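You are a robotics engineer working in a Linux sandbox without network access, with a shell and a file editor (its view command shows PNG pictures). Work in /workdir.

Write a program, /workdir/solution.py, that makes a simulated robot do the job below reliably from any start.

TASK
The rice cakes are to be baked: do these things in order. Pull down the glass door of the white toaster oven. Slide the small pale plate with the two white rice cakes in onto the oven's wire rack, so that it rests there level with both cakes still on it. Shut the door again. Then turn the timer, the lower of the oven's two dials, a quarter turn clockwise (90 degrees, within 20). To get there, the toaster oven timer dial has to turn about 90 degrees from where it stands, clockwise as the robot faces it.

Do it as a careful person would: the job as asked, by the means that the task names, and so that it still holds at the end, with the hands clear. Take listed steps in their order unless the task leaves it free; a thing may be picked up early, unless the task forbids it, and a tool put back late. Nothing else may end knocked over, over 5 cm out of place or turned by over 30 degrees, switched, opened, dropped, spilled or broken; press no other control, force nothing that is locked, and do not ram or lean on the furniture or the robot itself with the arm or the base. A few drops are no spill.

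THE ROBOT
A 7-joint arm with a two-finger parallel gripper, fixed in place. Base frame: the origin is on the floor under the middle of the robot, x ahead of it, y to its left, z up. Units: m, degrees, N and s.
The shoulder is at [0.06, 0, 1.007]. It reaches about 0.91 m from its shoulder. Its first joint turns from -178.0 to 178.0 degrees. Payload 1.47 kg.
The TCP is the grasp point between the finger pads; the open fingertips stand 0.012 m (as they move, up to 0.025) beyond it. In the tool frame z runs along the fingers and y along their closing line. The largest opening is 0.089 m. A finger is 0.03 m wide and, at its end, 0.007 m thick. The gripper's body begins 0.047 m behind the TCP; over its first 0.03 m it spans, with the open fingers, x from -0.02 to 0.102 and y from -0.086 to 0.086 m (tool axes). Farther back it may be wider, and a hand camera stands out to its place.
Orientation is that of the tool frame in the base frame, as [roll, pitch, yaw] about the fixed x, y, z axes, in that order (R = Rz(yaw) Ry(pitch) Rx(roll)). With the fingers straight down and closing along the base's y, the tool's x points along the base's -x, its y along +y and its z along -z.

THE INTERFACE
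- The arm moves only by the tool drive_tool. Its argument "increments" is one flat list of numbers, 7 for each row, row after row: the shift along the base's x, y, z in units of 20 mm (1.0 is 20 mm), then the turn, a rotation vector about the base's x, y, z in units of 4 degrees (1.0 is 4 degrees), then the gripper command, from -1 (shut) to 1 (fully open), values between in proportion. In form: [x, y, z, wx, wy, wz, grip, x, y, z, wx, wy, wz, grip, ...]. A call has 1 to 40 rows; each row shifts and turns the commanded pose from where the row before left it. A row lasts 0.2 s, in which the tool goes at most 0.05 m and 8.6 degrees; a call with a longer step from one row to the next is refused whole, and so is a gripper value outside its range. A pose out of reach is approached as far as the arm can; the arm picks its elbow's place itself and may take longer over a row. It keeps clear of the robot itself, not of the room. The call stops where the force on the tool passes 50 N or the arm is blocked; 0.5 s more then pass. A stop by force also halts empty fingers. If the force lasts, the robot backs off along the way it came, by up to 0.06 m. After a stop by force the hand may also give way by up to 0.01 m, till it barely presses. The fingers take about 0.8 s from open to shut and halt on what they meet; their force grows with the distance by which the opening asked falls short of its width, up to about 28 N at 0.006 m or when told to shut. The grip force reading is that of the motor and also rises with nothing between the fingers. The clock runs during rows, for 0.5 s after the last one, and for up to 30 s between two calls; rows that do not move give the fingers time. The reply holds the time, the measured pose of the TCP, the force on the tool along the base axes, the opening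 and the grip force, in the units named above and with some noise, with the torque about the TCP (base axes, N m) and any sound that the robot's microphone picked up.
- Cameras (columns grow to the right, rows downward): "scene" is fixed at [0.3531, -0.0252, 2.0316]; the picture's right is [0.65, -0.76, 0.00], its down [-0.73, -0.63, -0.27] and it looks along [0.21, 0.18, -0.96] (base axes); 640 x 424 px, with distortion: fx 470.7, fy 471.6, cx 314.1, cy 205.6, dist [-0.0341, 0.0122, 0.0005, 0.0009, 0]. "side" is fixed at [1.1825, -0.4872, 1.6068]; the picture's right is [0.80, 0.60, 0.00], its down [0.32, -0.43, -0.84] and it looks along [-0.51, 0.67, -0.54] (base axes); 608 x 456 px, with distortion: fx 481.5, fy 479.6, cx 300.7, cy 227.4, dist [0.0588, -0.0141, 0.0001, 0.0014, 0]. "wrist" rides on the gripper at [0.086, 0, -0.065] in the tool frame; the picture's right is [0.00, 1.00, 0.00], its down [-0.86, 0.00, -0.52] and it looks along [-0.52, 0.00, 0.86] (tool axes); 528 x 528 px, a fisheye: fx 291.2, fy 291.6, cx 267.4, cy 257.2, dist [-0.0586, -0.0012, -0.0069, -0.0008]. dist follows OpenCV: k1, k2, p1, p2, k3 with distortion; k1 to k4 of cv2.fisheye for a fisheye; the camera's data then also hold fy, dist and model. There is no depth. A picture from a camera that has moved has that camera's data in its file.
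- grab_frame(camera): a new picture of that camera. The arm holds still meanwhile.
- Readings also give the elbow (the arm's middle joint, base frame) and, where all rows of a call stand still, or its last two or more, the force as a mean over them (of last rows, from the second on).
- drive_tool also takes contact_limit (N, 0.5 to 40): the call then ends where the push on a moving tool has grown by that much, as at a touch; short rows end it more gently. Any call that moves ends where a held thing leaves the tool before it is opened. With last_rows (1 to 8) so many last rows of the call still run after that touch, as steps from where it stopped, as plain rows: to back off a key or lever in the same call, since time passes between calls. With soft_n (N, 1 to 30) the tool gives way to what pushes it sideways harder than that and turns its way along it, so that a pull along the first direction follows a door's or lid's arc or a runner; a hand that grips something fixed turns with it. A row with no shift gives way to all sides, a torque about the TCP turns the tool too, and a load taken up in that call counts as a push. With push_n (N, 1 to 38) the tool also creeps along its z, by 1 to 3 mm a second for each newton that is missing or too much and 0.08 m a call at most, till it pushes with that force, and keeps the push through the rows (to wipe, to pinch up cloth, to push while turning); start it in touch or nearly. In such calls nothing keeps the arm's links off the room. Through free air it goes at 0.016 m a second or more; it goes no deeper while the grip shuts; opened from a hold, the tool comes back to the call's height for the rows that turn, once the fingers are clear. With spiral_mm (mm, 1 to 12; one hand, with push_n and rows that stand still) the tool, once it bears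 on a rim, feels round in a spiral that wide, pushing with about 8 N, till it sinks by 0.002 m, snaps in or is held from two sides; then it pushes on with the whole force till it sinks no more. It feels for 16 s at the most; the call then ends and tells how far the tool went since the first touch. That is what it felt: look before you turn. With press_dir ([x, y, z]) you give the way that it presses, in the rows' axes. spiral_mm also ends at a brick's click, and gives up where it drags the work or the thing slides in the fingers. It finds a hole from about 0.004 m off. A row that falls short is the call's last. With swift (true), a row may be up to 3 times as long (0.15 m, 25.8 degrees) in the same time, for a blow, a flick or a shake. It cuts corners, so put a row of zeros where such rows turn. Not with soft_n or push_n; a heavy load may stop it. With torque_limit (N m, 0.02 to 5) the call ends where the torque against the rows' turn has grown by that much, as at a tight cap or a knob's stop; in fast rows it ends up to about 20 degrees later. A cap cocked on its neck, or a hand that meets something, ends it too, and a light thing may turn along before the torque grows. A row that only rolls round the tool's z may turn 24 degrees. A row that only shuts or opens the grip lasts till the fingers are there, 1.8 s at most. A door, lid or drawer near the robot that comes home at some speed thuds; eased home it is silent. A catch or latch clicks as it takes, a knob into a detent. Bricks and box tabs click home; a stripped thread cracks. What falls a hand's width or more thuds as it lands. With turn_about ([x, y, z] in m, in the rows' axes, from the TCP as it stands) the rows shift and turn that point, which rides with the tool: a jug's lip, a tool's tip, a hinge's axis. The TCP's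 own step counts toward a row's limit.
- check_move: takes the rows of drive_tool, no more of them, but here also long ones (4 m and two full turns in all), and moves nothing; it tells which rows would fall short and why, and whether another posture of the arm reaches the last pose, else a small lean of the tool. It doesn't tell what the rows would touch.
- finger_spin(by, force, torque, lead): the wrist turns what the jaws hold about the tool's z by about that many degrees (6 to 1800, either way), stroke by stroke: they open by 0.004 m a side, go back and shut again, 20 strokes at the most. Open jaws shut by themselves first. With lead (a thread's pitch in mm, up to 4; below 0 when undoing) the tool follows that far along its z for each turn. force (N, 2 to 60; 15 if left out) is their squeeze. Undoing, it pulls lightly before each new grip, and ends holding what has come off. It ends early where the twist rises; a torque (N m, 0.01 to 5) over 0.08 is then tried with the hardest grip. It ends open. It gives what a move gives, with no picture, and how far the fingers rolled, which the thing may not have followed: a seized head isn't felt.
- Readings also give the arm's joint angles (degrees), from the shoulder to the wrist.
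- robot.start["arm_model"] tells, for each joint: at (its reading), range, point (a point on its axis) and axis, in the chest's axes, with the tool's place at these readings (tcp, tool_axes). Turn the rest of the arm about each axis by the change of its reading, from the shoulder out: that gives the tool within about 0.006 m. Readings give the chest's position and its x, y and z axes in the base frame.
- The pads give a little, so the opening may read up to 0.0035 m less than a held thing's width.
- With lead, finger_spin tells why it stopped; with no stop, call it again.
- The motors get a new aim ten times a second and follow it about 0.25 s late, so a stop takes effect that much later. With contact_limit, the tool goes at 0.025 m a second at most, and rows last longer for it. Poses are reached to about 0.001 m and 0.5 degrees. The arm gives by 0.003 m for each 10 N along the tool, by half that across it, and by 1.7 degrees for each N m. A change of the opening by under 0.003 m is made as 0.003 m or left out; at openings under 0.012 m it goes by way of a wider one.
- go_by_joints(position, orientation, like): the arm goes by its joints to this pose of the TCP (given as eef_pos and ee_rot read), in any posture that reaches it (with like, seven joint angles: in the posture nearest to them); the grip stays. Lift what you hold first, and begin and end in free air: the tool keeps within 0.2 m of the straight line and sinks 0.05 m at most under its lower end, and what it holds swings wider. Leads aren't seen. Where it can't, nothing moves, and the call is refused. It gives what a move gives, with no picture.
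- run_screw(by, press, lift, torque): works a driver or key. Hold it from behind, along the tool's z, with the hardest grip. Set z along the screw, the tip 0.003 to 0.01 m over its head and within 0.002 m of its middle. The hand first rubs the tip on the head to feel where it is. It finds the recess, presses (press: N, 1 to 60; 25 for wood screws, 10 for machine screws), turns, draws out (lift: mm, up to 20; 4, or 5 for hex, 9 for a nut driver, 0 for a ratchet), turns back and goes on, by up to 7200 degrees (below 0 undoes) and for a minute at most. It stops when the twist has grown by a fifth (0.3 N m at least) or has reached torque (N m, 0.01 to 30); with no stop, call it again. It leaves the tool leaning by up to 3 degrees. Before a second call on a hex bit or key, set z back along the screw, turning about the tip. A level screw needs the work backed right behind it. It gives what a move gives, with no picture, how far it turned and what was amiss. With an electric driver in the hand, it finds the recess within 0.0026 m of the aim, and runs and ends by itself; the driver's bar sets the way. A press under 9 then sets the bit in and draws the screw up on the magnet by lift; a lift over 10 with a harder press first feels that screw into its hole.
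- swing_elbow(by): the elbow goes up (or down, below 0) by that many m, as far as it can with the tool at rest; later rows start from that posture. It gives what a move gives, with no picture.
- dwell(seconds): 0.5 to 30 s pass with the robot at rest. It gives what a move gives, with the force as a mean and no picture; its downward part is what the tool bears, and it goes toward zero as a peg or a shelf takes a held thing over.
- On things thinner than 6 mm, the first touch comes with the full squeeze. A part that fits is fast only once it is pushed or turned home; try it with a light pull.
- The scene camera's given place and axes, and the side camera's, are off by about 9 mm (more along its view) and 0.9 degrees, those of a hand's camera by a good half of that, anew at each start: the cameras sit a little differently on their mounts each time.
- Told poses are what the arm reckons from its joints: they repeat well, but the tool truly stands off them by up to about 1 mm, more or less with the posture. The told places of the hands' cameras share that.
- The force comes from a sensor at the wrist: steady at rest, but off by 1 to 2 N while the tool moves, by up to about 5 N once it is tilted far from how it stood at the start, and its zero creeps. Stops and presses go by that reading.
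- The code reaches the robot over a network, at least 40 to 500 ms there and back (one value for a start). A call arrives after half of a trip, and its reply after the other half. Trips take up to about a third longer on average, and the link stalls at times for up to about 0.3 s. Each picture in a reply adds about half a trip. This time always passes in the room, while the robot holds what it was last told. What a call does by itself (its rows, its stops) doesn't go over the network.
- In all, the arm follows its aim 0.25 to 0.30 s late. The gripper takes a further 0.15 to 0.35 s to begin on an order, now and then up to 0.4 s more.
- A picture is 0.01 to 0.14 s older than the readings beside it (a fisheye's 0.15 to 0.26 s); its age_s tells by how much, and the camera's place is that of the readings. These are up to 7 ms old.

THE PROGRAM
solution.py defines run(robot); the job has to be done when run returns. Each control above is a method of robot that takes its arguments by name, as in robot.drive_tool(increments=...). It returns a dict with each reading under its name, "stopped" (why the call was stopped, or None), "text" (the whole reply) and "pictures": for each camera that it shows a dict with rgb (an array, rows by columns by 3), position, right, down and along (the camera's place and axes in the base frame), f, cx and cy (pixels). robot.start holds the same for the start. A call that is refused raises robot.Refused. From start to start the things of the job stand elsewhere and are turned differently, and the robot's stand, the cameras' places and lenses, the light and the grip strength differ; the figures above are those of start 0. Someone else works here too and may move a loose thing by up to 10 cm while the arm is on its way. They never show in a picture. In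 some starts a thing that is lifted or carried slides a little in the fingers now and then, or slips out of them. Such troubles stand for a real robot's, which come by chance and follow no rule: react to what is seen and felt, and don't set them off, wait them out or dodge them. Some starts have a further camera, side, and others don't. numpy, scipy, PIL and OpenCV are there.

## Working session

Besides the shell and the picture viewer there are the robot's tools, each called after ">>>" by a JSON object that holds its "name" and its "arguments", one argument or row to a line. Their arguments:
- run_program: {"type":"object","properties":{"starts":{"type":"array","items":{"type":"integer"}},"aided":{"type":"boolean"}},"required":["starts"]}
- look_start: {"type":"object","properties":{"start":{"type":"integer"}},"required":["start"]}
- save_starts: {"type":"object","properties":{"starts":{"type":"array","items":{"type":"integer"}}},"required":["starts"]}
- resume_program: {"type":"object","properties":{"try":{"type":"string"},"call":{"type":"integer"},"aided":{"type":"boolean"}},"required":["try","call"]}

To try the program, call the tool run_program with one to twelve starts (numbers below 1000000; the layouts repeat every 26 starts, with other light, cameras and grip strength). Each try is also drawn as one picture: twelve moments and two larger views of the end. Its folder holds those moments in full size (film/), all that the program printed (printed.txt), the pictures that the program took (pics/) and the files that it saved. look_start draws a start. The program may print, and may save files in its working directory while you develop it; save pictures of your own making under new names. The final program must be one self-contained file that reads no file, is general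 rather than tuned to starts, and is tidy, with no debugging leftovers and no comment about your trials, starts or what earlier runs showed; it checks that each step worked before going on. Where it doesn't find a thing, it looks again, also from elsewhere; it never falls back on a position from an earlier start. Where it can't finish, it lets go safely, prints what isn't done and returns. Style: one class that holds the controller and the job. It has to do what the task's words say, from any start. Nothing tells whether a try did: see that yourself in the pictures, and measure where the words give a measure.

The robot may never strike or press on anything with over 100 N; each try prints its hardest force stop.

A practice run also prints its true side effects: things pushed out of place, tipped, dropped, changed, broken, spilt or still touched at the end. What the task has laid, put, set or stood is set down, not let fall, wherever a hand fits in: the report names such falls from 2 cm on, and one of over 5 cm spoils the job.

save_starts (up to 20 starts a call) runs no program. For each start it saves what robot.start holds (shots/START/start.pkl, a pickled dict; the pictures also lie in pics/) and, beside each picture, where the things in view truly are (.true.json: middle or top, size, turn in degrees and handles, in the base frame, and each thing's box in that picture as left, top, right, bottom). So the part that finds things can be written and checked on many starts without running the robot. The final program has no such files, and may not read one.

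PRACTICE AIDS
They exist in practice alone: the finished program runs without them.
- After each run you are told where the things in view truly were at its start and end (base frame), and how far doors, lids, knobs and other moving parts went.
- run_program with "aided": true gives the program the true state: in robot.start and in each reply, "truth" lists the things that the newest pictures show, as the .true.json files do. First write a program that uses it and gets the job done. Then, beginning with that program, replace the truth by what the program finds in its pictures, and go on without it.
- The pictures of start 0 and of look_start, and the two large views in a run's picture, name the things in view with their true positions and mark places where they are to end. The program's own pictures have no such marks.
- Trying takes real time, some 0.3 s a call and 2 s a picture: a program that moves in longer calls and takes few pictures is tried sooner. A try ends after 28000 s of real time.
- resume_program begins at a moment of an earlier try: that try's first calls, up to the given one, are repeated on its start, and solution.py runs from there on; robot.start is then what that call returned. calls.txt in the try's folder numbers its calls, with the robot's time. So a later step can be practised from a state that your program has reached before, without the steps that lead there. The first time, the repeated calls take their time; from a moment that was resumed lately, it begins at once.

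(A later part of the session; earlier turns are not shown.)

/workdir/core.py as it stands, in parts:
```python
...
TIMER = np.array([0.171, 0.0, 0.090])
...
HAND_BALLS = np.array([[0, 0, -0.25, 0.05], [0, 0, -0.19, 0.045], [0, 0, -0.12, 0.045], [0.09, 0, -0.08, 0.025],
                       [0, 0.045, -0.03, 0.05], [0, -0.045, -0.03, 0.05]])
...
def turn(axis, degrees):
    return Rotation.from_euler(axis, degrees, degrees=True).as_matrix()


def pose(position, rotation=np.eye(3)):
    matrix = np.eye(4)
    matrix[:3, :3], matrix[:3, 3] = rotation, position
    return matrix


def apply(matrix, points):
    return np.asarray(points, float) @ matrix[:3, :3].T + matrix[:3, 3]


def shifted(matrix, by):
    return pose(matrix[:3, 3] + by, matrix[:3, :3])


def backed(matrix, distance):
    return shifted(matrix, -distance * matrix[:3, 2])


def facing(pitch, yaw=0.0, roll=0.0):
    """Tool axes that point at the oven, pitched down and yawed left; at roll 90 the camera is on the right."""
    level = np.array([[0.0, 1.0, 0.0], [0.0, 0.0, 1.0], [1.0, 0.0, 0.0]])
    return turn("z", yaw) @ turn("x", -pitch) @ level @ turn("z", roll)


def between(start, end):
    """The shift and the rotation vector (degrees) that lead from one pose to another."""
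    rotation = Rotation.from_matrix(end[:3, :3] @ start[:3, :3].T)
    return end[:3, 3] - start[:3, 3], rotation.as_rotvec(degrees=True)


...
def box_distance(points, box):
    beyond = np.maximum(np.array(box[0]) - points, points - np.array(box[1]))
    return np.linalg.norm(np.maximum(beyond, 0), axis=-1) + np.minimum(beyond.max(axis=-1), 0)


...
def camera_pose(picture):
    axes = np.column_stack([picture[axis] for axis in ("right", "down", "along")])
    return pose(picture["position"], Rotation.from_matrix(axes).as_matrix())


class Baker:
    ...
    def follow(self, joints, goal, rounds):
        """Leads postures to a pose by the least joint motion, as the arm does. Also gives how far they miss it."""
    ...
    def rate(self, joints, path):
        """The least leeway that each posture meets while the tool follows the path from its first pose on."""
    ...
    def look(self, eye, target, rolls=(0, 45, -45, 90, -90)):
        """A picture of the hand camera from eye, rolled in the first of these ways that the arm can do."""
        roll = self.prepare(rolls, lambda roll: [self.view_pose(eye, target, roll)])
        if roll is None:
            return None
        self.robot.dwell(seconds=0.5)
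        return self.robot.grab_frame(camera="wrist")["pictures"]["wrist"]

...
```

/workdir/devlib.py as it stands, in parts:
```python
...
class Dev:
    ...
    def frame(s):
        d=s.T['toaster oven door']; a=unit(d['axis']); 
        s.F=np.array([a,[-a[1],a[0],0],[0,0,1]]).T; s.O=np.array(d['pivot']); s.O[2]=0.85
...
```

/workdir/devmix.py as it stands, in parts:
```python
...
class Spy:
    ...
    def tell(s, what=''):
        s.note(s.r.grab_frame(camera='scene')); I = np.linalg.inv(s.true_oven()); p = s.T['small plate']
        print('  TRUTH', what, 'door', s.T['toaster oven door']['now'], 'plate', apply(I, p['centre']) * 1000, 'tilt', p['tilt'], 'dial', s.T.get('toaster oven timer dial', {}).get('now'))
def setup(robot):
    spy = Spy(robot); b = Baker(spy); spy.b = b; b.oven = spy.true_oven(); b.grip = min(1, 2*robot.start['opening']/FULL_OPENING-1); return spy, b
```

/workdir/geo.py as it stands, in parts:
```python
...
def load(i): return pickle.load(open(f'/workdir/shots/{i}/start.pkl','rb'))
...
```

View /workdir/pics/m1.png

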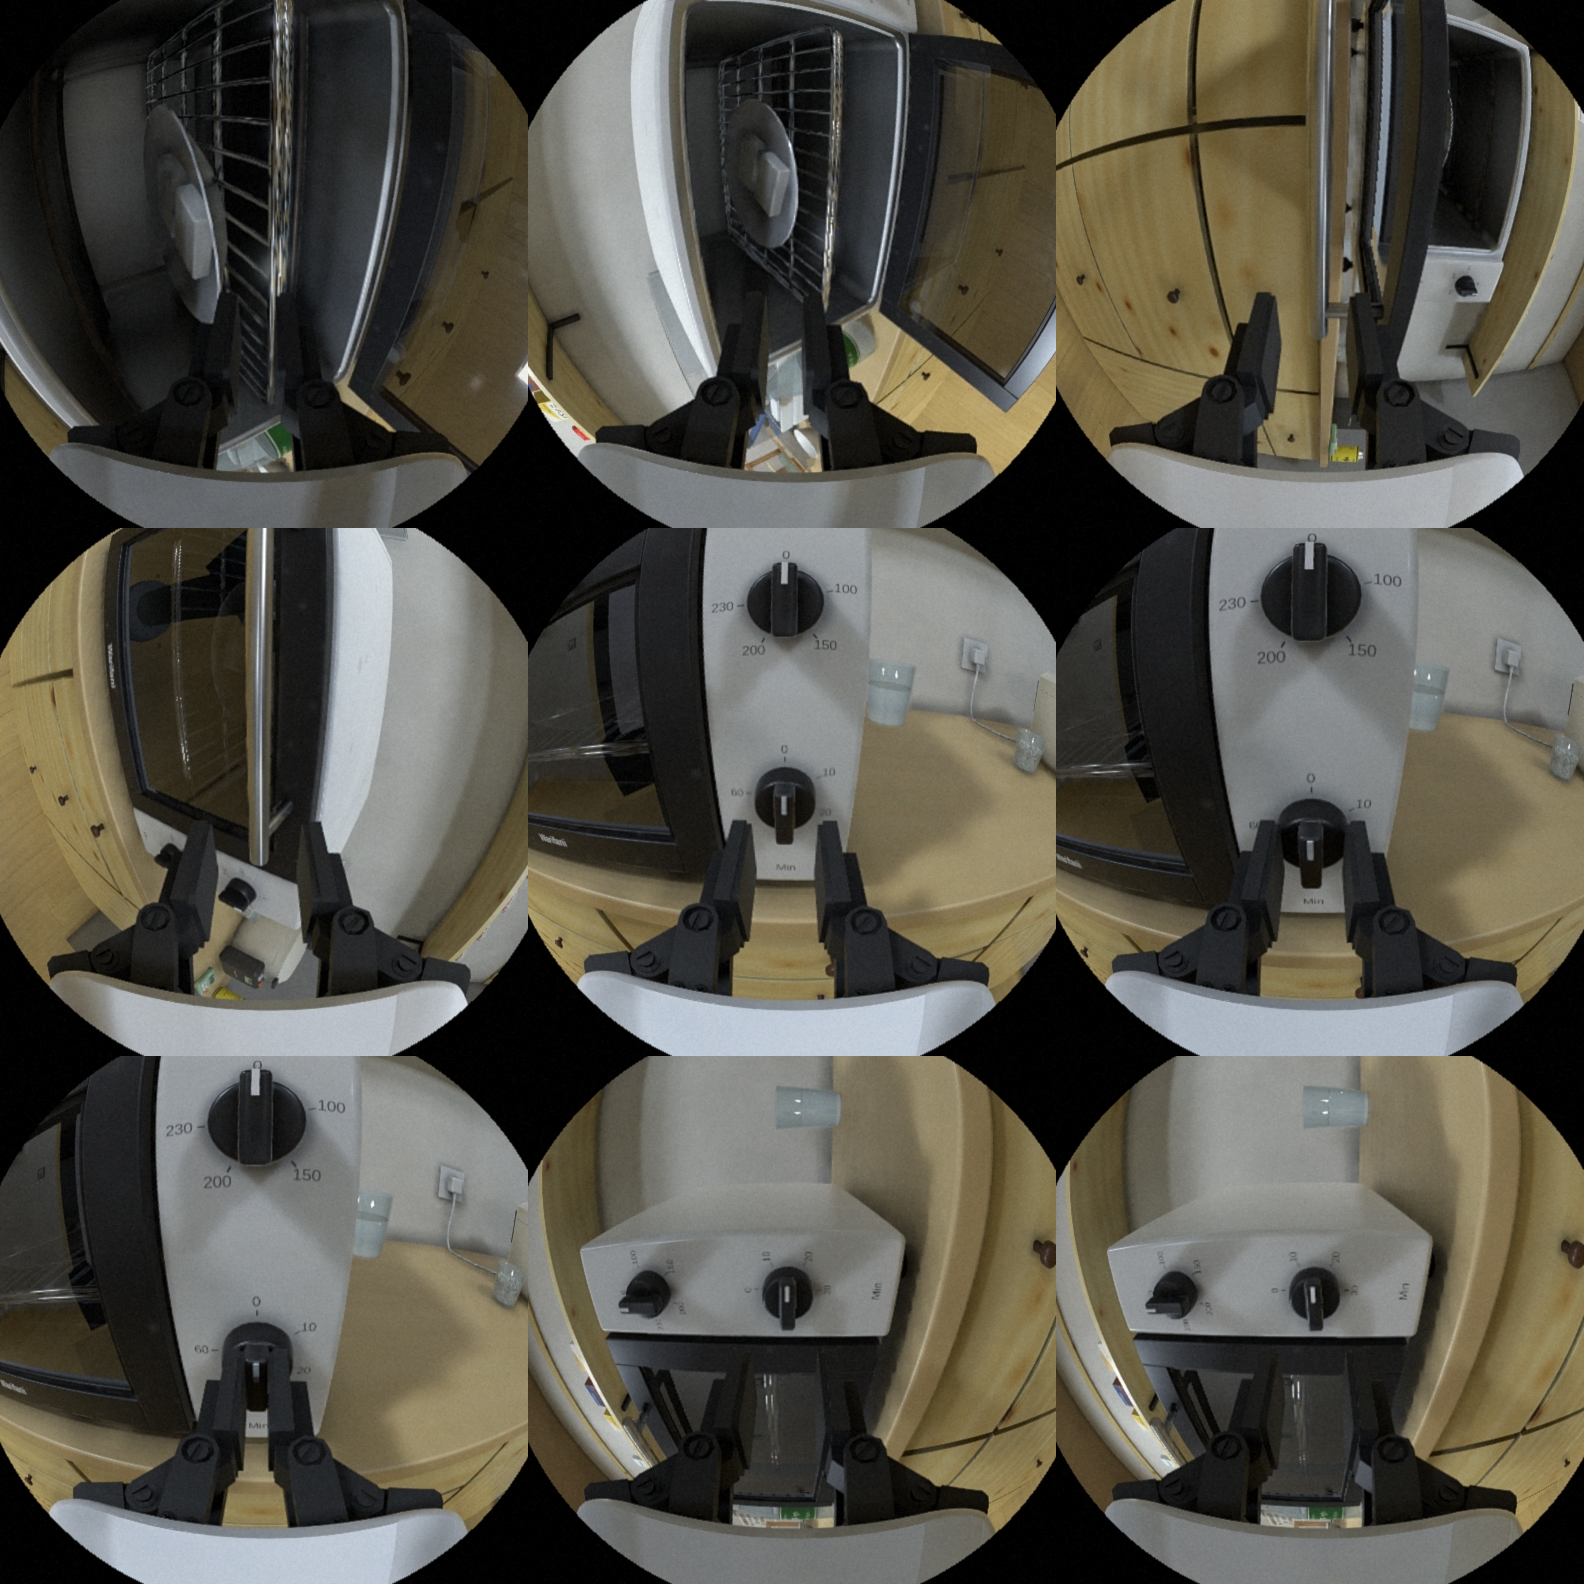

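```bash
cd /workdir; cat > see.py <<'E'
from core import *
RIGHT, INWARD, UP = np.eye(3)

def nudge(change):
    return pose(change[:3], Rotation.from_rotvec(change[3:], degrees=True).as_matrix())

def line(start, end, bright, face, count):
    along = np.subtract(end, start)
    return np.stack(np.broadcast_arrays(np.linspace(start, end, count), along / np.linalg.norm(along), bright, face), 1)

def ring(centre, radius, axis, count):
    angles = np.arange(count)[:, None] * 2 * np.pi / count
    outward = np.cos(angles) * RIGHT + np.sin(angles) * np.cross(axis, RIGHT)
    return np.stack([centre + radius * outward, np.cross(axis, outward), outward, outward], 1)

def oven_shape():
    L,R,B,T,D=-0.21,0.208,0.31,0.255,0.128
    return np.vstack([line((L+.02,0,T),(D-.02,0,T),INWARD,UP,8), line((L,0.04,T),(L,B-.03,T),RIGHT,UP,5), line((R,0.04,T),(R,B-.03,T),-RIGHT,UP,5),
        line((L+.03,B,T),(R-.03,B,T),-INWARD,UP,6), line((D,0,0.05),(D,0,0.23),RIGHT,-INWARD,5), line((L,0,0.05),(L,0,0.23),-RIGHT,-INWARD,4), line((L+.03,0,0.02),(D-.03,0,0.02),-UP,-INWARD,4)])

class Seer(Baker):
    correction=np.eye(4)
    def developed(self, picture, name='wrist'):
        blue = cv2.GaussianBlur(picture["rgb"][..., 2].astype(np.float32), (0, 0), 0.8)
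        return dict(picture, pose=camera_pose(picture), blue=blue, on_hand=name == "wrist", opening=self.reply["opening"])

    def camera(self, picture, correction=None):
        if not picture['on_hand']: return picture['pose']
        return picture['pose'] @ (self.correction if correction is None else correction)

    def pixels(self, picture, points):
        """points in camera axes"""
        x, y, z = np.moveaxis(points, -1, 0)
        k = picture["dist"]
        radius = np.hypot(x, y) + 1e-9
        angle = np.arctan2(radius, z)
        if picture["model"] == "fisheye":
            scale = angle * np.polyval([*k[::-1], 1], angle ** 2) / radius
            across, down = x * scale, y * scale
        else:
            across, down = x / z, y / z
            square = across ** 2 + down ** 2
            scale = np.polyval([k[4], k[1], k[0], 1], square) + 2 * (k[2] * down + k[3] * across)
            across, down = across * scale + k[3] * square, down * scale + k[2] * square
        pixels = np.stack([picture["f"] * across + picture["cx"], picture["fy"] * down + picture["cy"]], -1)
        size = np.array(picture["blue"].shape[::-1])
        seen = (angle < 1.05) & (np.abs(pixels - size / 2) < size / 2 - 4).all(-1)
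        if picture["on_hand"]:
            eye, ray = self.mount[:3, 3], points @ self.mount[:3, :3].T
            part = (0.018 - eye[0]) / np.minimum(ray[..., 0], -1e-9)
            _, aside, ahead = np.moveaxis(eye + part[..., None] * ray, -1, 0)
            width = picture["opening"] / 2 + np.interp(ahead, [-0.045, -0.015, 0.025], [0.1, 0.03, 0.016])
            seen &= (part > 1) | (ahead > 0.032) | (np.abs(aside) > width)
        return pixels, seen

    def contrast(self, pictures, outline, places, width):
        sides = outline[:, 0] + width * np.array([1, -1])[:, None, None] * outline[:, 2]
        total = 0
        for picture in pictures:
            relative = (np.linalg.inv(self.camera(picture)) @ places)
            points = (sides.reshape(-1, 3) @ relative[:, :3, :3].transpose(0, 2, 1) + relative[:, None, :3, 3]).reshape(-1, *sides.shape)
            pixels, seen = self.pixels(picture, points)
            column, row = np.moveaxis(np.where(seen[..., None], pixels + 0.5, 0).astype(int), -1, 0)
            light = np.log(picture["blue"][row, column] + 10)
            total += (np.tanh(light[:, 0] - light[:, 1]) * seen.all(1)).sum(1)
        return total

    def search(self, pictures, outline, guesses, spread, widths):
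        """guesses rows x,y,z,yaw"""
        for width in widths:
            places = np.tile(np.eye(4), (len(guesses), 1, 1))
            places[:, :3, :3], places[:, :3, 3] = Rotation.from_euler('z', guesses[:, 3:], degrees=True).as_matrix(), guesses[:, :3]
            score = self.contrast(pictures, outline, places, width)
            order = np.argsort(-score)
            guesses = np.repeat(guesses[order[:100]], 20, axis=0)
            guesses = guesses + self.random.normal(size=guesses.shape) * spread * width / 3
        self.score=score[order[0]]; self.scores=score; self.places=places
        return places[order[0]]
E
cat > t4.py <<'E'
from see import *
import pickle,time,geo,sys
np.set_printoptions(precision=1,suppress=True,linewidth=200)
S={**{i:'A' for i in (0,1,2,3,5,7,10,11,15,19)},4:'B',9:'B',**{i:'C' for i in (6,13,14,17)},**{i:'D' for i in (8,12,16,18)}}
class R: pass
def mk(i):
    r=R(); r.start=pickle.load(open(f'shots/{i}/start.pkl','rb')); b=Seer(r); O,F=geo.frame(S[i%26]); b.oven=pose(O,F); return b
if __name__=='__main__':
  for i in range(20):
    b=mk(i); out=[]
    for cams in (['scene'],['scene','wrist'],['scene','wrist','side']):
        t=time.time()
        pics=[b.developed(b.robot.start['pictures'][k],k) for k in cams]
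        N=60000; be=b.random.uniform(-180,180,N); d=np.sqrt(b.random.uniform(0.35**2,1.0,N))
        g=np.column_stack([d*np.cos(np.radians(be)),d*np.sin(np.radians(be)),b.random.uniform(0.8,0.9,N),be-90+b.random.uniform(-60,60,N)])
        P=b.search(pics,oven_shape(),g,np.array([1,1,1,200]),[0.04,0.04,0.03,0.02,0.015,0.01,0.007])
        s,r=between(np.eye(4),np.linalg.inv(b.oven)@P)
        far=np.linalg.norm(b.places[:,:3,3]-P[:3,3],axis=1)>0.1
        out.append(f'{s*1000} {r[2]:.1f} sc {b.score:.1f} far {far.sum()} t{time.time()-t:.1f}')
    print(i,' | '.join(out))
E
python t4.py
```

```text
0 [ 2.9 26.2  6. ] 0.9 sc 25.8 far 0 t0.9 | [ 5.9 29.6  1.5] 1.8 sc 25.7 far 0 t1.3 | [ 7.5 21.5 13. ] 1.1 sc 26.9 far 0 t2.0
1 [-11.3   0.8 -19. ] -0.5 sc 21.8 far 0 t0.6 | [-11.9  -1.6  -7.9] -1.1 sc 25.2 far 0 t1.3 | [-11.2   0.1  -3.1] 0.3 sc 43.0 far 0 t1.8
2 [  9.2   7.6 -13.4] 0.7 sc 20.9 far 0 t0.4 | [  7.5   8.9 -19.2] 0.8 sc 26.1 far 0 t1.3 | [ -8.9  15.2 -22.9] 1.1 sc 40.6 far 0 t1.6
3 [ -0.2 -10.5  14.9] -0.3 sc 19.6 far 0 t0.4 | [-1.4 -8.1  9.6] 0.0 sc 21.1 far 0 t1.1 | [ -3.   -4.9 -21.5] -0.1 sc 31.7 far 0 t1.9
4 [ 14.5 -21.7 -37.6] -0.4 sc 18.7 far 0 t0.5 | [ 13.1 -21.5 -38.6] -0.8 sc 23.9 far 0 t1.2 | [ 15.4 -19.7   7.6] -0.9 sc 31.6 far 0 t1.7
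5 [-12.5  -4.8 -28.4] -0.2 sc 20.0 far 0 t0.5 | [ -9.5  -7.5 -22.5] -0.5 sc 24.2 far 0 t1.4 | [ -8.2  -7.8 -19.2] -0.2 sc 35.2 far 0 t1.5
6 [-10.4  -1.4 -30.7] -0.7 sc 19.3 far 0 t0.5 | [ -5.8  -3.4 -17.2] -0.7 sc 24.6 far 0 t1.2 | [-2.5  0.2 -8. ] 0.3 sc 38.7 far 0 t1.9
7 [7.8 3.9 0.8] 0.4 sc 21.8 far 0 t0.5 | [9.  2.7 3.9] 0.7 sc 21.8 far 0 t1.3 | [ 9.9  4.2 -4.5] 1.0 sc 30.6 far 0 t1.7
8 [ 17.2 -22.6 -58. ] 0.7 sc 21.3 far 0 t0.4 | [ 17.5 -21.1 -62.8] 1.5 sc 21.9 far 0 t1.3 | [ 15.8   6.9 -38.7] -1.6 sc 23.6 far 0 t1.5
9 [-0.8  1.7 -8.1] -0.4 sc 24.4 far 0 t0.6 | [ 1.3  1.8 -6.7] -0.1 sc 32.3 far 0 t1.2 | [ -1.9   3.8 -10.1] -0.4 sc 43.6 far 0 t1.9
10 [-30.7  -5.8 -47.5] 0.1 sc 19.6 far 0 t0.5 | [-29.3  -6.9 -42.7] -0.3 sc 22.2 far 0 t1.4 | [  5.9 -10.3   7.7] 0.7 sc 29.8 far 0 t1.8
11 [  6.4  24.4 -20.6] -0.5 sc 20.9 far 0 t0.5 | [  5.   22.5 -17.6] -0.9 sc 22.9 far 0 t1.3 | [  6.2  26.5 -37.8] -0.6 sc 28.5 far 0 t1.5
12 [ -8.    0.2 -20.3] 0.9 sc 22.4 far 0 t0.5 | [ -8.2  -1.2 -18.4] 0.7 sc 22.5 far 0 t1.1 | [-7.1 -8.5  1.5] 0.1 sc 37.9 far 0 t1.8
13 [-52.8  22.5 -49.6] 0.9 sc 19.5 far 0 t0.5 | [ -3.4  17.9 -34.3] 1.5 sc 19.2 far 0 t1.4 | [  2.6  14.6 -28.3] 1.6 sc 31.9 far 0 t1.6
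14 [ -2.4   7.7 -33.7] 1.1 sc 20.9 far 0 t0.5 | [ -1.    8.5 -15. ] 1.5 sc 29.4 far 0 t1.1 | [  1.1   5.2 -11.5] 1.9 sc 42.5 far 0 t1.5
15 [  0.5   2.  -31.6] -0.1 sc 20.5 far 0 t0.5 | [-1.7  0.8 -1.8] 0.1 sc 26.0 far 0 t1.4 | [  0.5  -0.8 -10.3] 0.7 sc 41.6 far 0 t1.7
16 [  3.    1.4 -21.6] 0.3 sc 23.2 far 0 t0.5 | [  4.6  -1.  -10.6] 0.9 sc 29.5 far 0 t1.4 | [ 9.4 -0.2  9.8] 1.3 sc 29.4 far 0 t1.5
17 [  9.8  -3.5 -37.7] -0.7 sc 22.2 far 0 t0.5 | [  5.7  -0.1 -13.1] -0.2 sc 30.4 far 0 t1.2 | [  1.4   0.  -10.1] -0.5 sc 37.2 far 0 t2.0
18 [-5.6 -1.8  2.1] 0.3 sc 21.3 far 0 t0.5 | [-3.4 -1.7  0.2] 0.2 sc 21.1 far 0 t1.3 | [ -0.8  16.1 -12.1] 0.2 sc 31.6 far 0 t1.9
19 [-11.2   3.8 -50.7] -0.9 sc 19.6 far 0 t0.5 | [  1.5  -3.4 -31.5] -0.7 sc 18.9 far 0 t1.4 | [32.9 -8.4 34.6] -1.4 sc 25.2 far 0 t1.7
```

```bash
cd /workdir; cat > t5.py <<'E'
from t4 import *
from multiprocessing import Pool
def rim_pose(foot, yaw, roll, pitch=34.0, lift=0.0):
    rim = foot + turn("z", yaw) @ [0, -0.083, 0.0225]
    up = turn("z", yaw) @ turn("x", -pitch) @ [0, 0, 1]
    return backed(pose(rim + lift * up, facing(pitch, yaw, roll)), 0.0245 - 0.019)
def path(c,way):
    y,yc,roll=way
    g=rim_pose(c,y,roll,37,0.005)
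    A=np.array
    return [shifted(backed(g,0.05),[0,0,0.08]),backed(g,0.04),g,rim_pose(c+[0.01,0,0.02],y,roll),
      rim_pose(A([c[0]+0.01,-0.135,0.122]),(y+yc)/2,roll),rim_pose(A([0.17,-0.135,0.122]),yc,roll),rim_pose(A([0.05,-0.12,0.122]),yc,roll),rim_pose(A([-0.042,-0.08,0.122]),yc/2,roll),rim_pose(A([-0.042,0.02,0.122]),0,roll),
      rim_pose(A([-0.042,0.12,0.122]),0,roll)]
def hand_clear(P):
    return min((box_distance(apply(p,HAND_BALLS[:,:3]),((-0.215,-0.03,0),(0.21,0.32,0.26)))-HAND_BALLS[:,3]).min() for p in P[:5])
def job(a):
    i,c=a; b=mk(i); b.door_is_down=True; out=[]
    for roll in (90,-90):
      for y in (0,-20,-40,20):
        row=[]
        for yc in (0,-25,25,45):
            P=path(np.array([*c,0]),(y,yc,roll))
            if hand_clear(P)<0.005: row.append(' hand'); continue
            J,m=b.follow(b.random.uniform(*b.joint_range,(300,7)),b.oven@P[0],40); J=J[m<3e-4]
            row.append('%5.2f'%max(-0.99,b.rate(J,P).max()) if len(J) else '  -  ')
        out.append(f'r{roll} y{y}:'+''.join(row))
    return f'{S[i]} {c}\n   '+' | '.join(out[:4])+'\n   '+' | '.join(out[4:])
if __name__=='__main__':
    import os; print(os.cpu_count())
    with Pool(4) as p:
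        for r in p.imap(job,[(i,c) for i in (0,4,6,8) for c in ((0.29,0.14),(0.3,0.05),(0.42,0.14),(0.5,0.1),(0.36,0.22))]): print(r)
E
OMP_NUM_THREADS=1 timeout 570 python t5.py
```

```text
2
A (0.29, 0.14)
   r90 y0: 1.00 0.93 1.00 1.00 | r90 y-20: hand hand hand hand | r90 y-40: hand hand hand hand | r90 y20: 0.40 0.40 0.40 0.39
   r-90 y0: hand hand hand hand | r-90 y-20: hand hand hand hand | r-90 y-40: hand hand hand hand | r-90 y20: 0.39 0.41 0.30 0.19
A (0.3, 0.05)
   r90 y0: 1.00 1.00 1.00 1.00 | r90 y-20: 1.00 1.00 1.00 0.99 | r90 y-40: hand hand hand hand | r90 y20: 1.00 1.00 1.00 1.00
   r-90 y0: 1.00 1.00 1.00 1.00 | r-90 y-20: hand hand hand hand | r-90 y-40: hand hand hand hand | r-90 y20: 1.00 1.00 1.00 0.87
A (0.42, 0.14)
   r90 y0:  -    -    -    -   | r90 y-20: 1.00 0.82 1.00 1.00 | r90 y-40: hand hand hand hand | r90 y20:  -    -    -    -  
   r-90 y0:  -    -    -    -   | r-90 y-20: 1.00 1.00 1.00 0.86 | r-90 y-40: hand hand hand hand | r-90 y20:  -    -    -    -  
A (0.5, 0.1)
   r90 y0:  -    -    -    -   | r90 y-20: 0.00 0.00 0.00 0.00 | r90 y-40: 1.00 0.94 1.00 1.00 | r90 y20:  -    -    -    -  
   r-90 y0:  -    -    -    -   | r-90 y-20: 0.00 0.00 0.00 0.00 | r-90 y-40: 1.00 1.00 1.00 1.00 | r-90 y20:  -    -    -    -  
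A (0.36, 0.22)
   r90 y0:  -    -    -    -   | r90 y-20:-0.00-0.00-0.00-0.00 | r90 y-40: hand hand hand hand | r90 y20:  -    -    -    -  
   r-90 y0:  -    -    -    -   | r-90 y-20: hand hand hand hand | r-90 y-40: hand hand hand hand | r-90 y20:  -    -    -    -  
B (0.29, 0.14)
   r90 y0: 1.00 1.00 0.84 1.00 | r90 y-20: hand hand hand hand | r90 y-40: hand hand hand hand | r90 y20: 1.00 1.00 1.00 1.00
   r-90 y0: hand hand hand hand | r-90 y-20: hand hand hand hand | r-90 y-40: hand hand hand hand | r-90 y20: 0.80 1.00 0.84 1.00
B (0.3, 0.05)
   r90 y0: 1.00 1.00 1.00 1.00 | r90 y-20: 1.00 1.00 0.84 0.87 | r90 y-40: hand hand hand hand | r90 y20: 1.00 1.00 1.00 1.00
   r-90 y0: 1.00 1.00 0.72 1.00 | r-90 y-20: hand hand hand hand | r-90 y-40: hand hand hand hand | r-90 y20: 0.73 1.00 0.93 1.00
B (0.42, 0.14)
   r90 y0: 1.00 1.00 1.00 1.00 | r90 y-20: 0.73 1.00 0.80 0.71 | r90 y-40: hand hand hand hand | r90 y20: 1.00 1.00 1.00 1.00
   r-90 y0: 0.66 0.92 0.40 0.42 | r-90 y-20: 0.80 1.00 0.41 1.00 | r-90 y-40: hand hand hand hand | r-90 y20: 0.28 0.12 0.35 0.55
B (0.5, 0.1)
   r90 y0: 1.00 1.00 1.00 1.00 | r90 y-20: 1.00 1.00 1.00 1.00 | r90 y-40: 1.00 1.00 0.83 1.00 | r90 y20: 1.00 1.00 1.00 1.00
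   r-90 y0: 0.41 0.61 0.76 0.66 | r-90 y-20: 0.58 1.00 0.52 1.00 | r-90 y-40: 1.00 1.00 0.44 0.93 | r-90 y20: 0.22 0.08 0.36 0.65
B (0.36, 0.22)
   r90 y0: 0.51 0.56 0.62 0.67 | r90 y-20: 0.00 0.00 0.00 0.00 | r90 y-40: hand hand hand hand | r90 y20: 1.00 0.75 1.00 1.00
   r-90 y0: 0.65 0.93 0.54 0.78 | r-90 y-20: hand hand hand hand | r-90 y-40: hand hand hand hand | r-90 y20: 0.25 0.60 0.37 0.62
C (0.29, 0.14)
   r90 y0: 0.39 0.20 0.17 0.60 | r90 y-20: hand hand hand hand | r90 y-40: hand hand hand hand | r90 y20: 0.70 0.50 0.65 0.94
   r-90 y0: hand hand hand hand | r-90 y-20: hand hand hand hand | r-90 y-40: hand hand hand hand | r-90 y20: 0.33 0.32 0.95 0.76
C (0.3, 0.05)
   r90 y0: 0.56 0.48 0.56 0.74 | r90 y-20: 0.70 0.57 0.32 0.93 | r90 y-40: hand hand hand hand | r90 y20: 0.00 0.40 0.88 0.92
   r-90 y0: 0.38 0.35 0.95 0.87 | r-90 y-20: hand hand hand hand | r-90 y-40: hand hand hand hand | r-90 y20: 0.35 0.33 0.95 0.95
C (0.42, 0.14)
   r90 y0: 0.60 0.52 0.44 0.94 | r90 y-20: 0.17 0.00 0.11 0.15 | r90 y-40: hand hand hand hand | r90 y20: 0.00 0.00 0.49 0.89
   r-90 y0: 0.36 0.38 0.71 0.90 | r-90 y-20: 0.27 0.40 0.95 0.95 | r-90 y-40: hand hand hand hand | r-90 y20: 0.16 0.36 0.73 0.15
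C (0.5, 0.1)
   r90 y0: 0.70 0.29 0.70 0.87 | r90 y-20: 0.62 0.47 0.92 0.84 | r90 y-40: 0.00 0.00 0.00 0.00 | r90 y20: 0.00 0.00 0.49 0.65
   r-90 y0: 0.36 0.38 0.95 0.70 | r-90 y-20: 0.38 0.38 0.91 0.78 | r-90 y-40: 0.39 0.42 0.95 0.95 | r-90 y20: 0.16 0.37 0.70 0.73
C (0.36, 0.22)
   r90 y0: 0.48 0.46 0.46 0.41 | r90 y-20: 0.00 0.00 0.00 0.00 | r90 y-40: hand hand hand hand | r90 y20: 0.00 0.00 0.43 0.76
   r-90 y0: 0.16 0.37 0.74 0.88 | r-90 y-20: hand hand hand hand | r-90 y-40: hand hand hand hand | r-90 y20: 0.16 0.35 0.73 0.74
D (0.29, 0.14)
   r90 y0: 1.00 0.92 1.00 0.91 | r90 y-20: hand hand hand hand | r90 y-40: hand hand hand hand | r90 y20: 0.99 0.93 0.88 0.26
   r-90 y0: hand hand hand hand | r-90 y-20: hand hand hand hand | r-90 y-40: hand hand hand hand | r-90 y20: 0.98 0.92 0.81 0.25
D (0.3, 0.05)
   r90 y0: 1.00 1.00 1.00 1.00 | r90 y-20: 1.00 1.00 1.00 1.00 | r90 y-40: hand hand hand hand | r90 y20: 1.00 1.00 1.00 1.00
   r-90 y0: 1.00 1.00 1.00 1.00 | r-90 y-20: hand hand hand hand | r-90 y-40: hand hand hand hand | r-90 y20: 1.00 1.00 1.00 1.00
D (0.42, 0.14)
   r90 y0: 0.00 0.00 0.00 0.00 | r90 y-20: 1.00 0.74 0.99 0.88 | r90 y-40: hand hand hand hand | r90 y20:  -    -    -    -  
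   r-90 y0: 0.00 0.00 0.00 0.00 | r-90 y-20: 1.00 1.00 1.00 1.00 | r-90 y-40: hand hand hand hand | r-90 y20:  -    -    -    -  
D (0.5, 0.1)
   r90 y0:  -    -    -    -   | r90 y-20: 0.56 0.57 0.68 0.70 | r90 y-40: 1.00 0.62 0.92 0.75 | r90 y20:  -    -    -    -  
   r-90 y0:  -    -    -    -   | r-90 y-20: 0.44 0.40 0.19 0.19 | r-90 y-40: 1.00 1.00 0.97 0.98 | r-90 y20:  -    -    -    -  
D (0.36, 0.22)
   r90 y0:  -    -    -    -   | r90 y-20: 0.00 0.00 0.00 0.00 | r90 y-40: hand hand hand hand | r90 y20:  -    -    -    -  
   r-90 y0:  -    -    -    -   | r-90 y-20: hand hand hand hand | r-90 y-40: hand hand hand hand | r-90 y20:  -    -    -    -  
```

```bash
cd /workdir; cat >> see.py <<'E'

    def fit(self, pictures, outline, place, spread, mount_spread=(0,) * 6, reaches=(9, 5, 3)):
        scale = np.r_[spread, mount_spread]

        def image_of(change, picture, points):
            camera = self.camera(picture, self.correction @ nudge((change * scale)[6:]))
            return self.pixels(picture, apply(np.linalg.inv(camera) @ place @ nudge((change * scale)[:6]), points))

        def misses(change):
            return np.concatenate([((image_of(change, picture, points)[0] - found) * normals).sum(1) for picture, points, normals, found in matches])

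        change = np.zeros(12)
        for reach in reaches:
            matches, expected = [], 0
            for picture in pictures:
                eye = apply(np.linalg.inv(place), picture['pose'][:3, 3])
                points, along, bright, _ = outline[((eye - outline[:, 0]) * outline[:, 3]).sum(1) > 0].transpose(1, 0, 2)
                pixels, seen = image_of(change, picture, points)
                normals = (image_of(change, picture, points + 1e-4 * along)[0] - pixels) @ [[0, 1], [-1, 0]]
                normals *= np.sign(((image_of(change, picture, points + 1e-4 * bright)[0] - pixels) * normals).sum(1, keepdims=True)) / np.linalg.norm(normals, axis=1, keepdims=True)
                offsets, rise = strongest_rise(picture['blue'], pixels, normals, reach)
                good = seen & (rise > 0.04)
                matches.append((picture, points[good], normals[good], (pixels + offsets[:, None] * normals)[good]))
                expected += seen.sum()
            change = least_squares(lambda c: np.r_[np.arcsinh(misses(c) / (reach / 6)), c], change).x
        self.matches = matches; self.misses = misses(change)
        return place @ nudge((change * scale)[:6]), self.correction @ nudge((change * scale)[6:]), (np.abs(misses(change)) < 1.5).sum() / max(expected, 20)

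def strongest_rise(image, pixels, normals, reach):
    steps = np.arange(-reach, reach + 0.01, 0.25)
    places = pixels[:, None] + steps[:, None] * normals[:, None]
    dark, light = (ndimage.map_coordinates(image, (places + side * normals[:, None]).T[::-1], order=1).T for side in (-1, 1))
    best = np.argmax(light - dark, axis=1)
    rise = ((light - dark) / (light + dark + 20))[np.arange(len(best)), best]
    return steps[best], rise * (np.abs(steps[best]) < reach)

def oven_front(L=-0.21,R=0.127,T=0.253,F=-0.007,B=0.002,BT=0.007,P=0.0,PB=0.017,DU=0.171,DR=0.017,D1=0.09,D2=0.185):
    return np.vstack([line((L+.01,BT,T),(R-.01,BT,T),UP,UP,40), line((L+.01,F,T),(R-.01,F,T),UP,-UP,40),
      line((R,F,0.035),(R,F,0.24),RIGHT,-RIGHT,30), line((R+B,P,0.035),(R+B,P,0.24),RIGHT,RIGHT,30),
      line((L,F,0.035),(L,F,0.24),-RIGHT,RIGHT,20), line((L,BT,0.035),(L,BT,0.24),-RIGHT,-RIGHT,20),
      line((0.14,P,PB),(0.2,P,PB),UP,UP,10), ring(np.array([DU,P,D1]),DR,INWARD,24), ring(np.array([DU,P,D2]),DR,INWARD,24)])
E
cat > body.py <<'E'
def run(robot):
    spy,b=setup(robot)
    T=(0,0,0.14)
    b.look((0.0,-0.29,0.35),T); b.look((-0.14,-0.25,0.3),T,(-90,90,-45,45,0));  b.look((0.22,-0.25,0.28),T,(90,-90,45,-45,0))
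    b.look((0.15,-0.2,0.2),TIMER,(0,-45,45))
    b.look((0.4,-0.1,0.3),(0.42,0.12,0),(90,45,0,-45,-90))
    spy.tell()
E
cat core.py devmix.py body.py > solution.py
```

```text
(no output)
```

>>> {"name": "run_program", "arguments": {
  "starts": [1,3,4,5,6,8,9,13,14,16],
  "aided": true
}}

```text
start 1: the program ran to its end; ended at 35 s after 33 calls; force stops 0; side effects: none; picture: runs/011_start1/film.png
truly, at the start (base frame, m): toaster oven door middle [0.564, 0.336, 0.988], turned to -0.0 degrees (shut 0.0, open 88.0); small plate middle [0.969, 0.119, 0.862], turned -78.0 degrees; toaster oven timer dial middle [0.703, 0.178, 0.94], turned to 0.0 degrees (shut 0.0, open 270.0)
truly, at the end (base frame, m): toaster oven door middle [0.564, 0.336, 0.988], turned to -0.0 degrees (shut 0.0, open 88.0); small plate middle [0.969, 0.119, 0.862], turned -78.0 degrees; toaster oven timer dial middle [0.703, 0.178, 0.94], turned to 0.0 degrees (shut 0.0, open 270.0); toaster oven temperature dial middle [0.703, 0.178, 1.035], turned to 0.0 degrees (shut 0.0, open 270.0); hard rice cake middle [0.973, 0.099, 0.862], turned -78.0 degrees; hard rice cake middle [0.964, 0.145, 0.862], turned -78.0 degrees; seasoning drawer middle [0.849, 0.256, 0.718], slid to 0.0 (shut 0.0, open 0.328)
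truly, parts that move: toaster oven door turns from 0 (shut) to 88 (open) degrees: -0 at the start, -0 to -0 on the way, -0 at the end; toaster oven timer dial turns from 0 (shut) to 270 (open) degrees: 0 at the start, 0 to 0 on the way, 0 at the end; toaster oven temperature dial turns from 0 (shut) to 270 (open) degrees: 0 at the start, 0 to 0 on the way, 0 at the end; seasoning drawer slides from 0 (shut) to 328 (open) mm: 0 at the start, 0 to 0 on the way, 0 at the end
55, 102, -32, -135] 
8 run:dwell t=11.2 L=[  -0.2 -252.9  248.9] F=[ 0.8  0.1 -0.2] T=[-0.7  3.5 14. ] o=88.8 q=[-99, 76, 145, 155, 103, -32, -135] mean force: [0.65, -0.37, -0.2]
   PLAN -90 1.0 1 [-134.7   54.1  154.9  165.2  -33.5    5.1  -67.4]
10 run:go_by t=13.0 L=[  39.6 -239.4  332.8] F=[ 0.4  0.3 -0.5] T=[ 3.5 -0.7 10. ] o=88.8 q=[-110, 70, 148, 159, 65, -21, -114] 
11 run:go_by t=14.5 L=[  10.4 -227.9  376. ] F=[ 0.8  0.2 -0.4] T=[ 2.1  0.7 15. ] o=88.8 q=[-117, 65, 150, 161, 32, -14, -99] 
12 run:go_by t=15.9 L=[ -36.2 -212.4  345. ] F=[ 0.4  0.2 -0.3] T=[0.7 0.7 9. ] o=88.8 q=[-126, 60, 151, 163, -6, -5, -79] 
13 run:go_by t=17.4 L=[ -50.3 -212.5  256. ] F=[ 0.4  0.1 -0.2] T=[0.  2.8 9. ] o=88.8 q=[-134, 54, 154, 165, -37, 5, -65] 
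15 run:dwell t=18.6 L=[ -50.3 -212.2  256.9] F=[ 0.6  0.3 -0.1] T=[-3.5  3.5  9. ] o=88.8 q=[-134, 54, 154, 165, -37, 5, -65] mean force: [0.47, -0.21, -0.12]
   PLAN 90 1.0 1 [-112.8   54.1  113.7  136.6   20.6   38.     0.9]
17 run:go_by t=20.2 L=[  59.3 -220.   257.8] F=[ 0.4 -0.1 -0.3] T=[2.1 3.5 6. ] o=88.8 q=[-124, 54, 134, 151, -6, 22, -34] 
18 run:go_by t=21.7 L=[ 121.  -228.2  246. ] F=[ 0.5 -0.1 -0.1] T=[-2.1  3.5  9. ] o=88.8 q=[-112, 55, 113, 136, 19, 38, 2] 
20 run:dwell t=22.9 L=[ 120.9 -228.4  246.4] F=[ 0.4  0.1 -0.3] T=[0.  4.2 9. ] o=88.8 q=[-112, 55, 114, 137, 19, 38, 2] mean force: [0.43, -0.24, -0.21]
   PLAN 0 1.0 1 [-81.5  75.6  80.9 148.8 -12.3 -27.6 -71.3]
22 run:go_by t=24.6 L=[ 173.7 -184.8  170. ] F=[ 0.1  0.1 -0.1] T=[-1.4 -0.   4. ] o=88.8 q=[-97, 65, 97, 143, 2, 5, -33] 
23 run:go_by t=26.1 L=[ 154.  -151.6  104.7] F=[ 0.4 -0.1 -0.2] T=[0.  1.4 9. ] o=88.8 q=[-81, 74, 80, 149, -16, -28, -68] 
25 run:dwell t=27.3 L=[ 154.6 -151.7  105.2] F=[ 0.4 -0.1 -0.1] T=[-0.7  2.1 10. ] o=88.8 q=[-81, 74, 80, 149, -16, -28, -68] mean force: [0.21, -0.37, -0.18]
   PLAN 90 1.0 1 [-144.8  -35.5  132.1   77.1   46.9   42.2   33.4]
27 run:go_by t=29.2 L=[ 372.  -262.7  281. ] F=[ 0.8  0.3 -0.3] T=[ 1.4  1.4 11. ] o=88.8 q=[-102, 37, 98, 125, 8, -4, -37] 
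28 run:go_by t=31.6 L=[ 371.8 -211.7  410.2] F=[ 0.4 -0.1 -0.3] T=[1.4 0.  8. ] o=88.8 q=[-120, 1, 111, 101, 25, 19, 0] 
29 run:go_by t=33.9 L=[345.3 -41.9 229.6] F=[ 0.6 -0.5 -0.4] T=[7.1 4.2 9. ] o=88.8 q=[-143, -37, 128, 76, 50, 44, 32] 
31 run:dwell t=35.1 L=[345.3 -42.1 229.5] F=[ 0.6 -0.6 -0.5] T=[ 8.5  4.2 10. ] o=88.8 q=[-143, -37, 128, 77, 50, 44, 32] mean force: [0.07, -0.89, -0.47]
  TRUTH  door -0.0 plate [400.9 132.2  12. ] tilt 0 dial 0.0

start 3: the program ran to its end; ended at 34 s after 31 calls; force stops 0; side effects: none; picture: runs/011_start3/film.png
truly, at the start (base frame, m): toaster oven door middle [0.564, 0.336, 0.988], turned to -0.0 degrees (shut 0.0, open 88.0); small plate middle [0.858, 0.16, 0.862], turned -157.0 degrees; toaster oven timer dial middle [0.703, 0.178, 0.94], turned to 0.0 degrees (shut 0.0, open 270.0); bottle cap middle [0.403, 0.545, 1.045], turned -45.0 degrees
truly, at the end (base frame, m): toaster oven door middle [0.564, 0.336, 0.988], turned to -0.0 degrees (shut 0.0, open 88.0); small plate middle [0.858, 0.16, 0.862], turned -157.0 degrees; toaster oven timer dial middle [0.703, 0.178, 0.94], turned to 0.0 degrees (shut 0.0, open 270.0); toaster oven temperature dial middle [0.703, 0.178, 1.035], turned to 0.0 degrees (shut 0.0, open 270.0); hard rice cake middle [0.838, 0.152, 0.862], turned -157.0 degrees; hard rice cake middle [0.881, 0.171, 0.862], turned -157.0 degrees; rice measuring cup middle [1.107, 0.033, 0.883], turned -45.0 degrees; seasoning drawer middle [0.849, 0.256, 0.718], slid to 0.0 (shut 0.0, open 0.328)
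truly, parts that move: toaster oven door turns from 0 (shut) to 88 (open) degrees: -0 at the start, -0 to -0 on the way, -0 at the end; toaster oven timer dial turns from 0 (shut) to 270 (open) degrees: 0 at the start, 0 to 0 on the way, 0 at the end; toaster oven temperature dial turns from 0 (shut) to 270 (open) degrees: 0 at the start, 0 to 0 on the way, 0 at the end; seasoning drawer slides from 0 (shut) to 328 (open) mm: 0 at the start, 0 to 0 on the way, 0 at the end; kitchen timer minute key slides from 0 (shut) to 2 (open) mm: -0 at the start, -0 to -0 on the way, -0 at the end
=[-2.8  5.7 22. ] o=88.9 q=[7, -56, 0, 164, 86, 37, -98] mean force: [1.54, -0.81, 0.02]
   PLAN -90 1.0 1 [   7.2  -54.5   21.9  159.4   75.9   23.6 -145.4]
7 run:go_by t=8.0 L=[ -21.2 -233.1  250. ] F=[ 1.6  0.4 -0.1] T=[-1.4  9.9 22. ] o=88.9 q=[8, -55, 10, 162, 81, 29, -122] 
8 run:go_by t=9.3 L=[ -49.6 -211.3  256.3] F=[1.6 0.5 0. ] T=[-3.5 12.  21. ] o=88.9 q=[10, -54, 20, 160, 75, 22, -145] 
10 run:dwell t=10.7 L=[ -49.5 -211.3  256.5] F=[ 1.6  0.4 -0.1] T=[-1.4 11.3 21. ] o=88.9 q=[10, -54, 20, 160, 74, 22, -145] mean force: [1.41, -0.94, 0.0]
   PLAN 90 1.0 1 [ 11.5 -15.7 -27.6 131.6  67.7  69.3 -30.1]
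12 run:go_by t=12.9 L=[ -18.7 -191.5  263.8] F=[1.8 0.8 0. ] T=[-6.4 12.  24. ] o=88.9 q=[12, -41, 3, 150, 72, 37, -107] 
13 run:go_by t=14.5 L=[  43.6 -195.7  262.1] F=[1.7 0.6 0.3] T=[-7.1  9.9 25. ] o=88.9 q=[10, -28, -11, 141, 70, 53, -68] 
14 run:go_by t=16.2 L=[ 120.8 -228.7  245.8] F=[1.6 0.6 0.4] T=[-9.2  7.8 25. ] o=88.9 q=[10, -16, -26, 132, 68, 70, -30] 
16 run:dwell t=17.6 L=[ 120.7 -228.6  246. ] F=[1.6 0.7 0.4] T=[-8.5  7.1 24. ] o=88.9 q=[10, -16, -26, 132, 68, 69, -30] mean force: [1.62, -0.8, 0.42]
   PLAN 0 1.0 1 [  17.9    4.   -22.5  141.1  126.1   57.8 -150.8]
18 run:go_by t=19.8 L=[ 127.5 -183.5  216.6] F=[1.8 0.4 0.3] T=[-5.7  5.7 27. ] o=88.9 q=[14, -9, -27, 135, 87, 66, -70] 
19 run:go_by t=21.5 L=[ 141.4 -156.2  170.3] F=[1.8 0.2 0.3] T=[-5.7  2.8 26. ] o=88.9 q=[16, -3, -25, 138, 107, 62, -111] 
20 run:go_by t=23.2 L=[ 155.  -151.3  104.1] F=[ 1.8  0.4 -0.1] T=[-0.7  3.5 25. ] o=88.9 q=[18, 4, -22, 141, 126, 58, -151] 
22 run:dwell t=24.6 L=[ 155.1 -151.   104.7] F=[ 1.9  0.4 -0.2] T=[ 1.4  4.2 27. ] o=88.9 q=[18, 4, -22, 141, 126, 58, -150] mean force: [1.48, -0.89, 0.02]
   PLAN 90 1.0 1 [ 44.5  46.1 -69.2  75.6  67.   51.9  26.5]
24 run:go_by t=26.9 L=[ 226.8 -130.7  109. ] F=[1.5 0.4 0. ] T=[-1.4  7.1 21. ] o=88.9 q=[22, 14, -32, 124, 111, 56, -106] 
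25 run:go_by t=28.7 L=[ 291.4 -116.2  124.2] F=[ 1.2  0.5 -0.3] T=[-2.1  9.2 16. ] o=88.9 q=[32, 25, -47, 108, 97, 56, -62] 
26 run:go_by t=30.5 L=[337.1 -91.6 162. ] F=[ 1.1  0.3 -0.2] T=[-0.7 10.6 11. ] o=88.9 q=[36, 34, -54, 92, 79, 52, -17] 
27 run:go_by t=32.3 L=[345.  -42.1 228.5] F=[ 0.8  0.4 -0.4] T=[-1.4  7.1  4. ] o=88.9 q=[44, 44, -66, 76, 64, 50, 28] 
29 run:dwell t=33.7 L=[344.9 -41.9 228.2] F=[ 0.6  0.4 -0.3] T=[-2.1  4.9  2. ] o=88.9 q=[44, 44, -66, 76, 64, 50, 28] mean force: [0.67, -0.21, -0.38]
  TRUTH  door -0.0 plate [293.4  82.7  12. ] tilt 0 dial 0.0

start 4: the program ran to its end; ended at 30 s after 31 calls; force stops 0; side effects: none; picture: runs/011_start4/film.png
truly, at the start (base frame, m): toaster oven door middle [0.388, -0.687, 0.988], turned to -0.0 degrees (shut 0.0, open 88.0); small plate middle [0.051, -0.827, 0.862], turned -71.0 degrees; toaster oven timer dial middle [0.178, -0.673, 0.94], turned to 0.0 degrees (shut 0.0, open 270.0)
truly, at the end (base frame, m): toaster oven door middle [0.388, -0.687, 0.988], turned to -0.0 degrees (shut 0.0, open 88.0); small plate middle [0.051, -0.827, 0.862], turned -71.0 degrees; toaster oven timer dial middle [0.178, -0.673, 0.94], turned to 0.0 degrees (shut 0.0, open 270.0); toaster oven temperature dial middle [0.178, -0.673, 1.035], turned to 0.0 degrees (shut 0.0, open 270.0); hard rice cake middle [0.042, -0.803, 0.862], turned -71.0 degrees; hard rice cake middle [0.057, -0.847, 0.862], turned -71.0 degrees; seasoning drawer middle [0.13, -0.831, 0.718], slid to 0.0 (shut 0.0, open 0.328); rice measuring cup middle [-0.266, -0.91, 0.883], turned 180.0 degrees
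truly, parts that move: toaster oven door turns from 0 (shut) to 88 (open) degrees: -0 at the start, -0 to -0 on the way, -0 at the end; toaster oven timer dial turns from 0 (shut) to 270 (open) degrees: 0 at the start, 0 to 0 on the way, 0 at the end; toaster oven temperature dial turns from 0 (shut) to 270 (open) degrees: 0 at the start, 0 to 0 on the way, 0 at the end; seasoning drawer slides from 0 (shut) to 328 (open) mm: 0 at the start, 0 to 0 on the way, 0 at the end
, -97, 46, 116] 
5 run:dwell t=5.7 L=[  -0.5 -253.5  248.7] F=[ 0.4  0.3 -0.1] T=[-1.  0.  8.] o=88.8 q=[-38, -17, -5, 136, -97, 46, 116] mean force: [-0.38, -0.24, -0.08]
   PLAN -90 1.0 1 [-37.4  -1.7  -3.5 116.  -73.6  50.7  20.4]
7 run:go_by t=7.3 L=[ -14.4 -237.   254.2] F=[0.5 0.2 0. ] T=[-1.  2. 10.] o=88.8 q=[-37, -12, -5, 130, -89, 48, 84] 
8 run:go_by t=8.8 L=[ -30.5 -223.1  257.4] F=[0.2 0.2 0.1] T=[-3.  0.  4.] o=88.8 q=[-36, -7, -5, 123, -82, 50, 53] 
9 run:go_by t=10.2 L=[ -49.2 -211.7  256.6] F=[0.1 0.3 0. ] T=[-2. -1.  4.] o=88.8 q=[-35, -2, -6, 116, -74, 51, 20] 
11 run:dwell t=11.3 L=[ -49.1 -211.7  256.4] F=[ 0.3  0.6 -0.2] T=[-2.  0.  5.] o=88.8 q=[-35, -2, -6, 116, -74, 51, 20] mean force: [-0.28, -0.36, -0.15]
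   PLAN 90 1.0 1 [-76.3 -23.5   2.6 157.1 -12.3 -22.6  92.8]
13 run:go_by t=13.1 L=[  -6.1 -242.3  192.2] F=[0.5 0.  0.1] T=[0. 4. 6.] o=88.8 q=[-55, -13, -2, 136, -43, 14, 57] 
14 run:go_by t=14.7 L=[ 120.9 -228.   245.7] F=[ 0.1  0.2 -0.5] T=[6. 2. 5.] o=88.8 q=[-74, -24, 1, 157, -10, -22, 90] 
16 run:dwell t=15.8 L=[ 120.4 -228.1  245.7] F=[ 0.3  0.1 -0.2] T=[3. 2. 6.] o=88.8 q=[-74, -24, 1, 157, -10, -22, 90] mean force: [-0.24, -0.13, -0.18]
   PLAN 0 1.0 1 [-61.1  28.4   2.5 139.9  39.  -71.9  -8.4]
18 run:go_by t=17.5 L=[ 113.3 -179.5  220.1] F=[0.3 0.4 0.2] T=[-4. -1.  8.] o=88.8 q=[-68, -6, 0, 151, 6, -39, 57] 
19 run:go_by t=18.9 L=[ 127.9 -148.6  168.7] F=[0.  0.5 0.1] T=[-2. -1.  3.] o=88.8 q=[-65, 11, 1, 146, 22, -56, 25] 
20 run:go_by t=20.4 L=[ 155.1 -151.4  103.4] F=[0.1 0.4 0. ] T=[-1. -1.  4.] o=88.8 q=[-58, 29, 0, 140, 39, -72, -7] 
22 run:dwell t=21.5 L=[ 155.  -151.4  103.8] F=[0.3 0.1 0. ] T=[-2. -1.  6.] o=88.8 q=[-58, 28, 0, 140, 39, -71, -7] mean force: [-0.15, -0.3, -0.07]
   PLAN 90 0.95 1 [ 29.3 -55.  -80.4  95.9 -93.3  83.9 141.8]
24 run:go_by t=23.4 L=[ -48.7 -144.1  264.9] F=[ 0.2  0.3 -0.2] T=[3. 2. 8.] o=88.8 q=[-36, 8, -21, 129, 7, -33, 29] 
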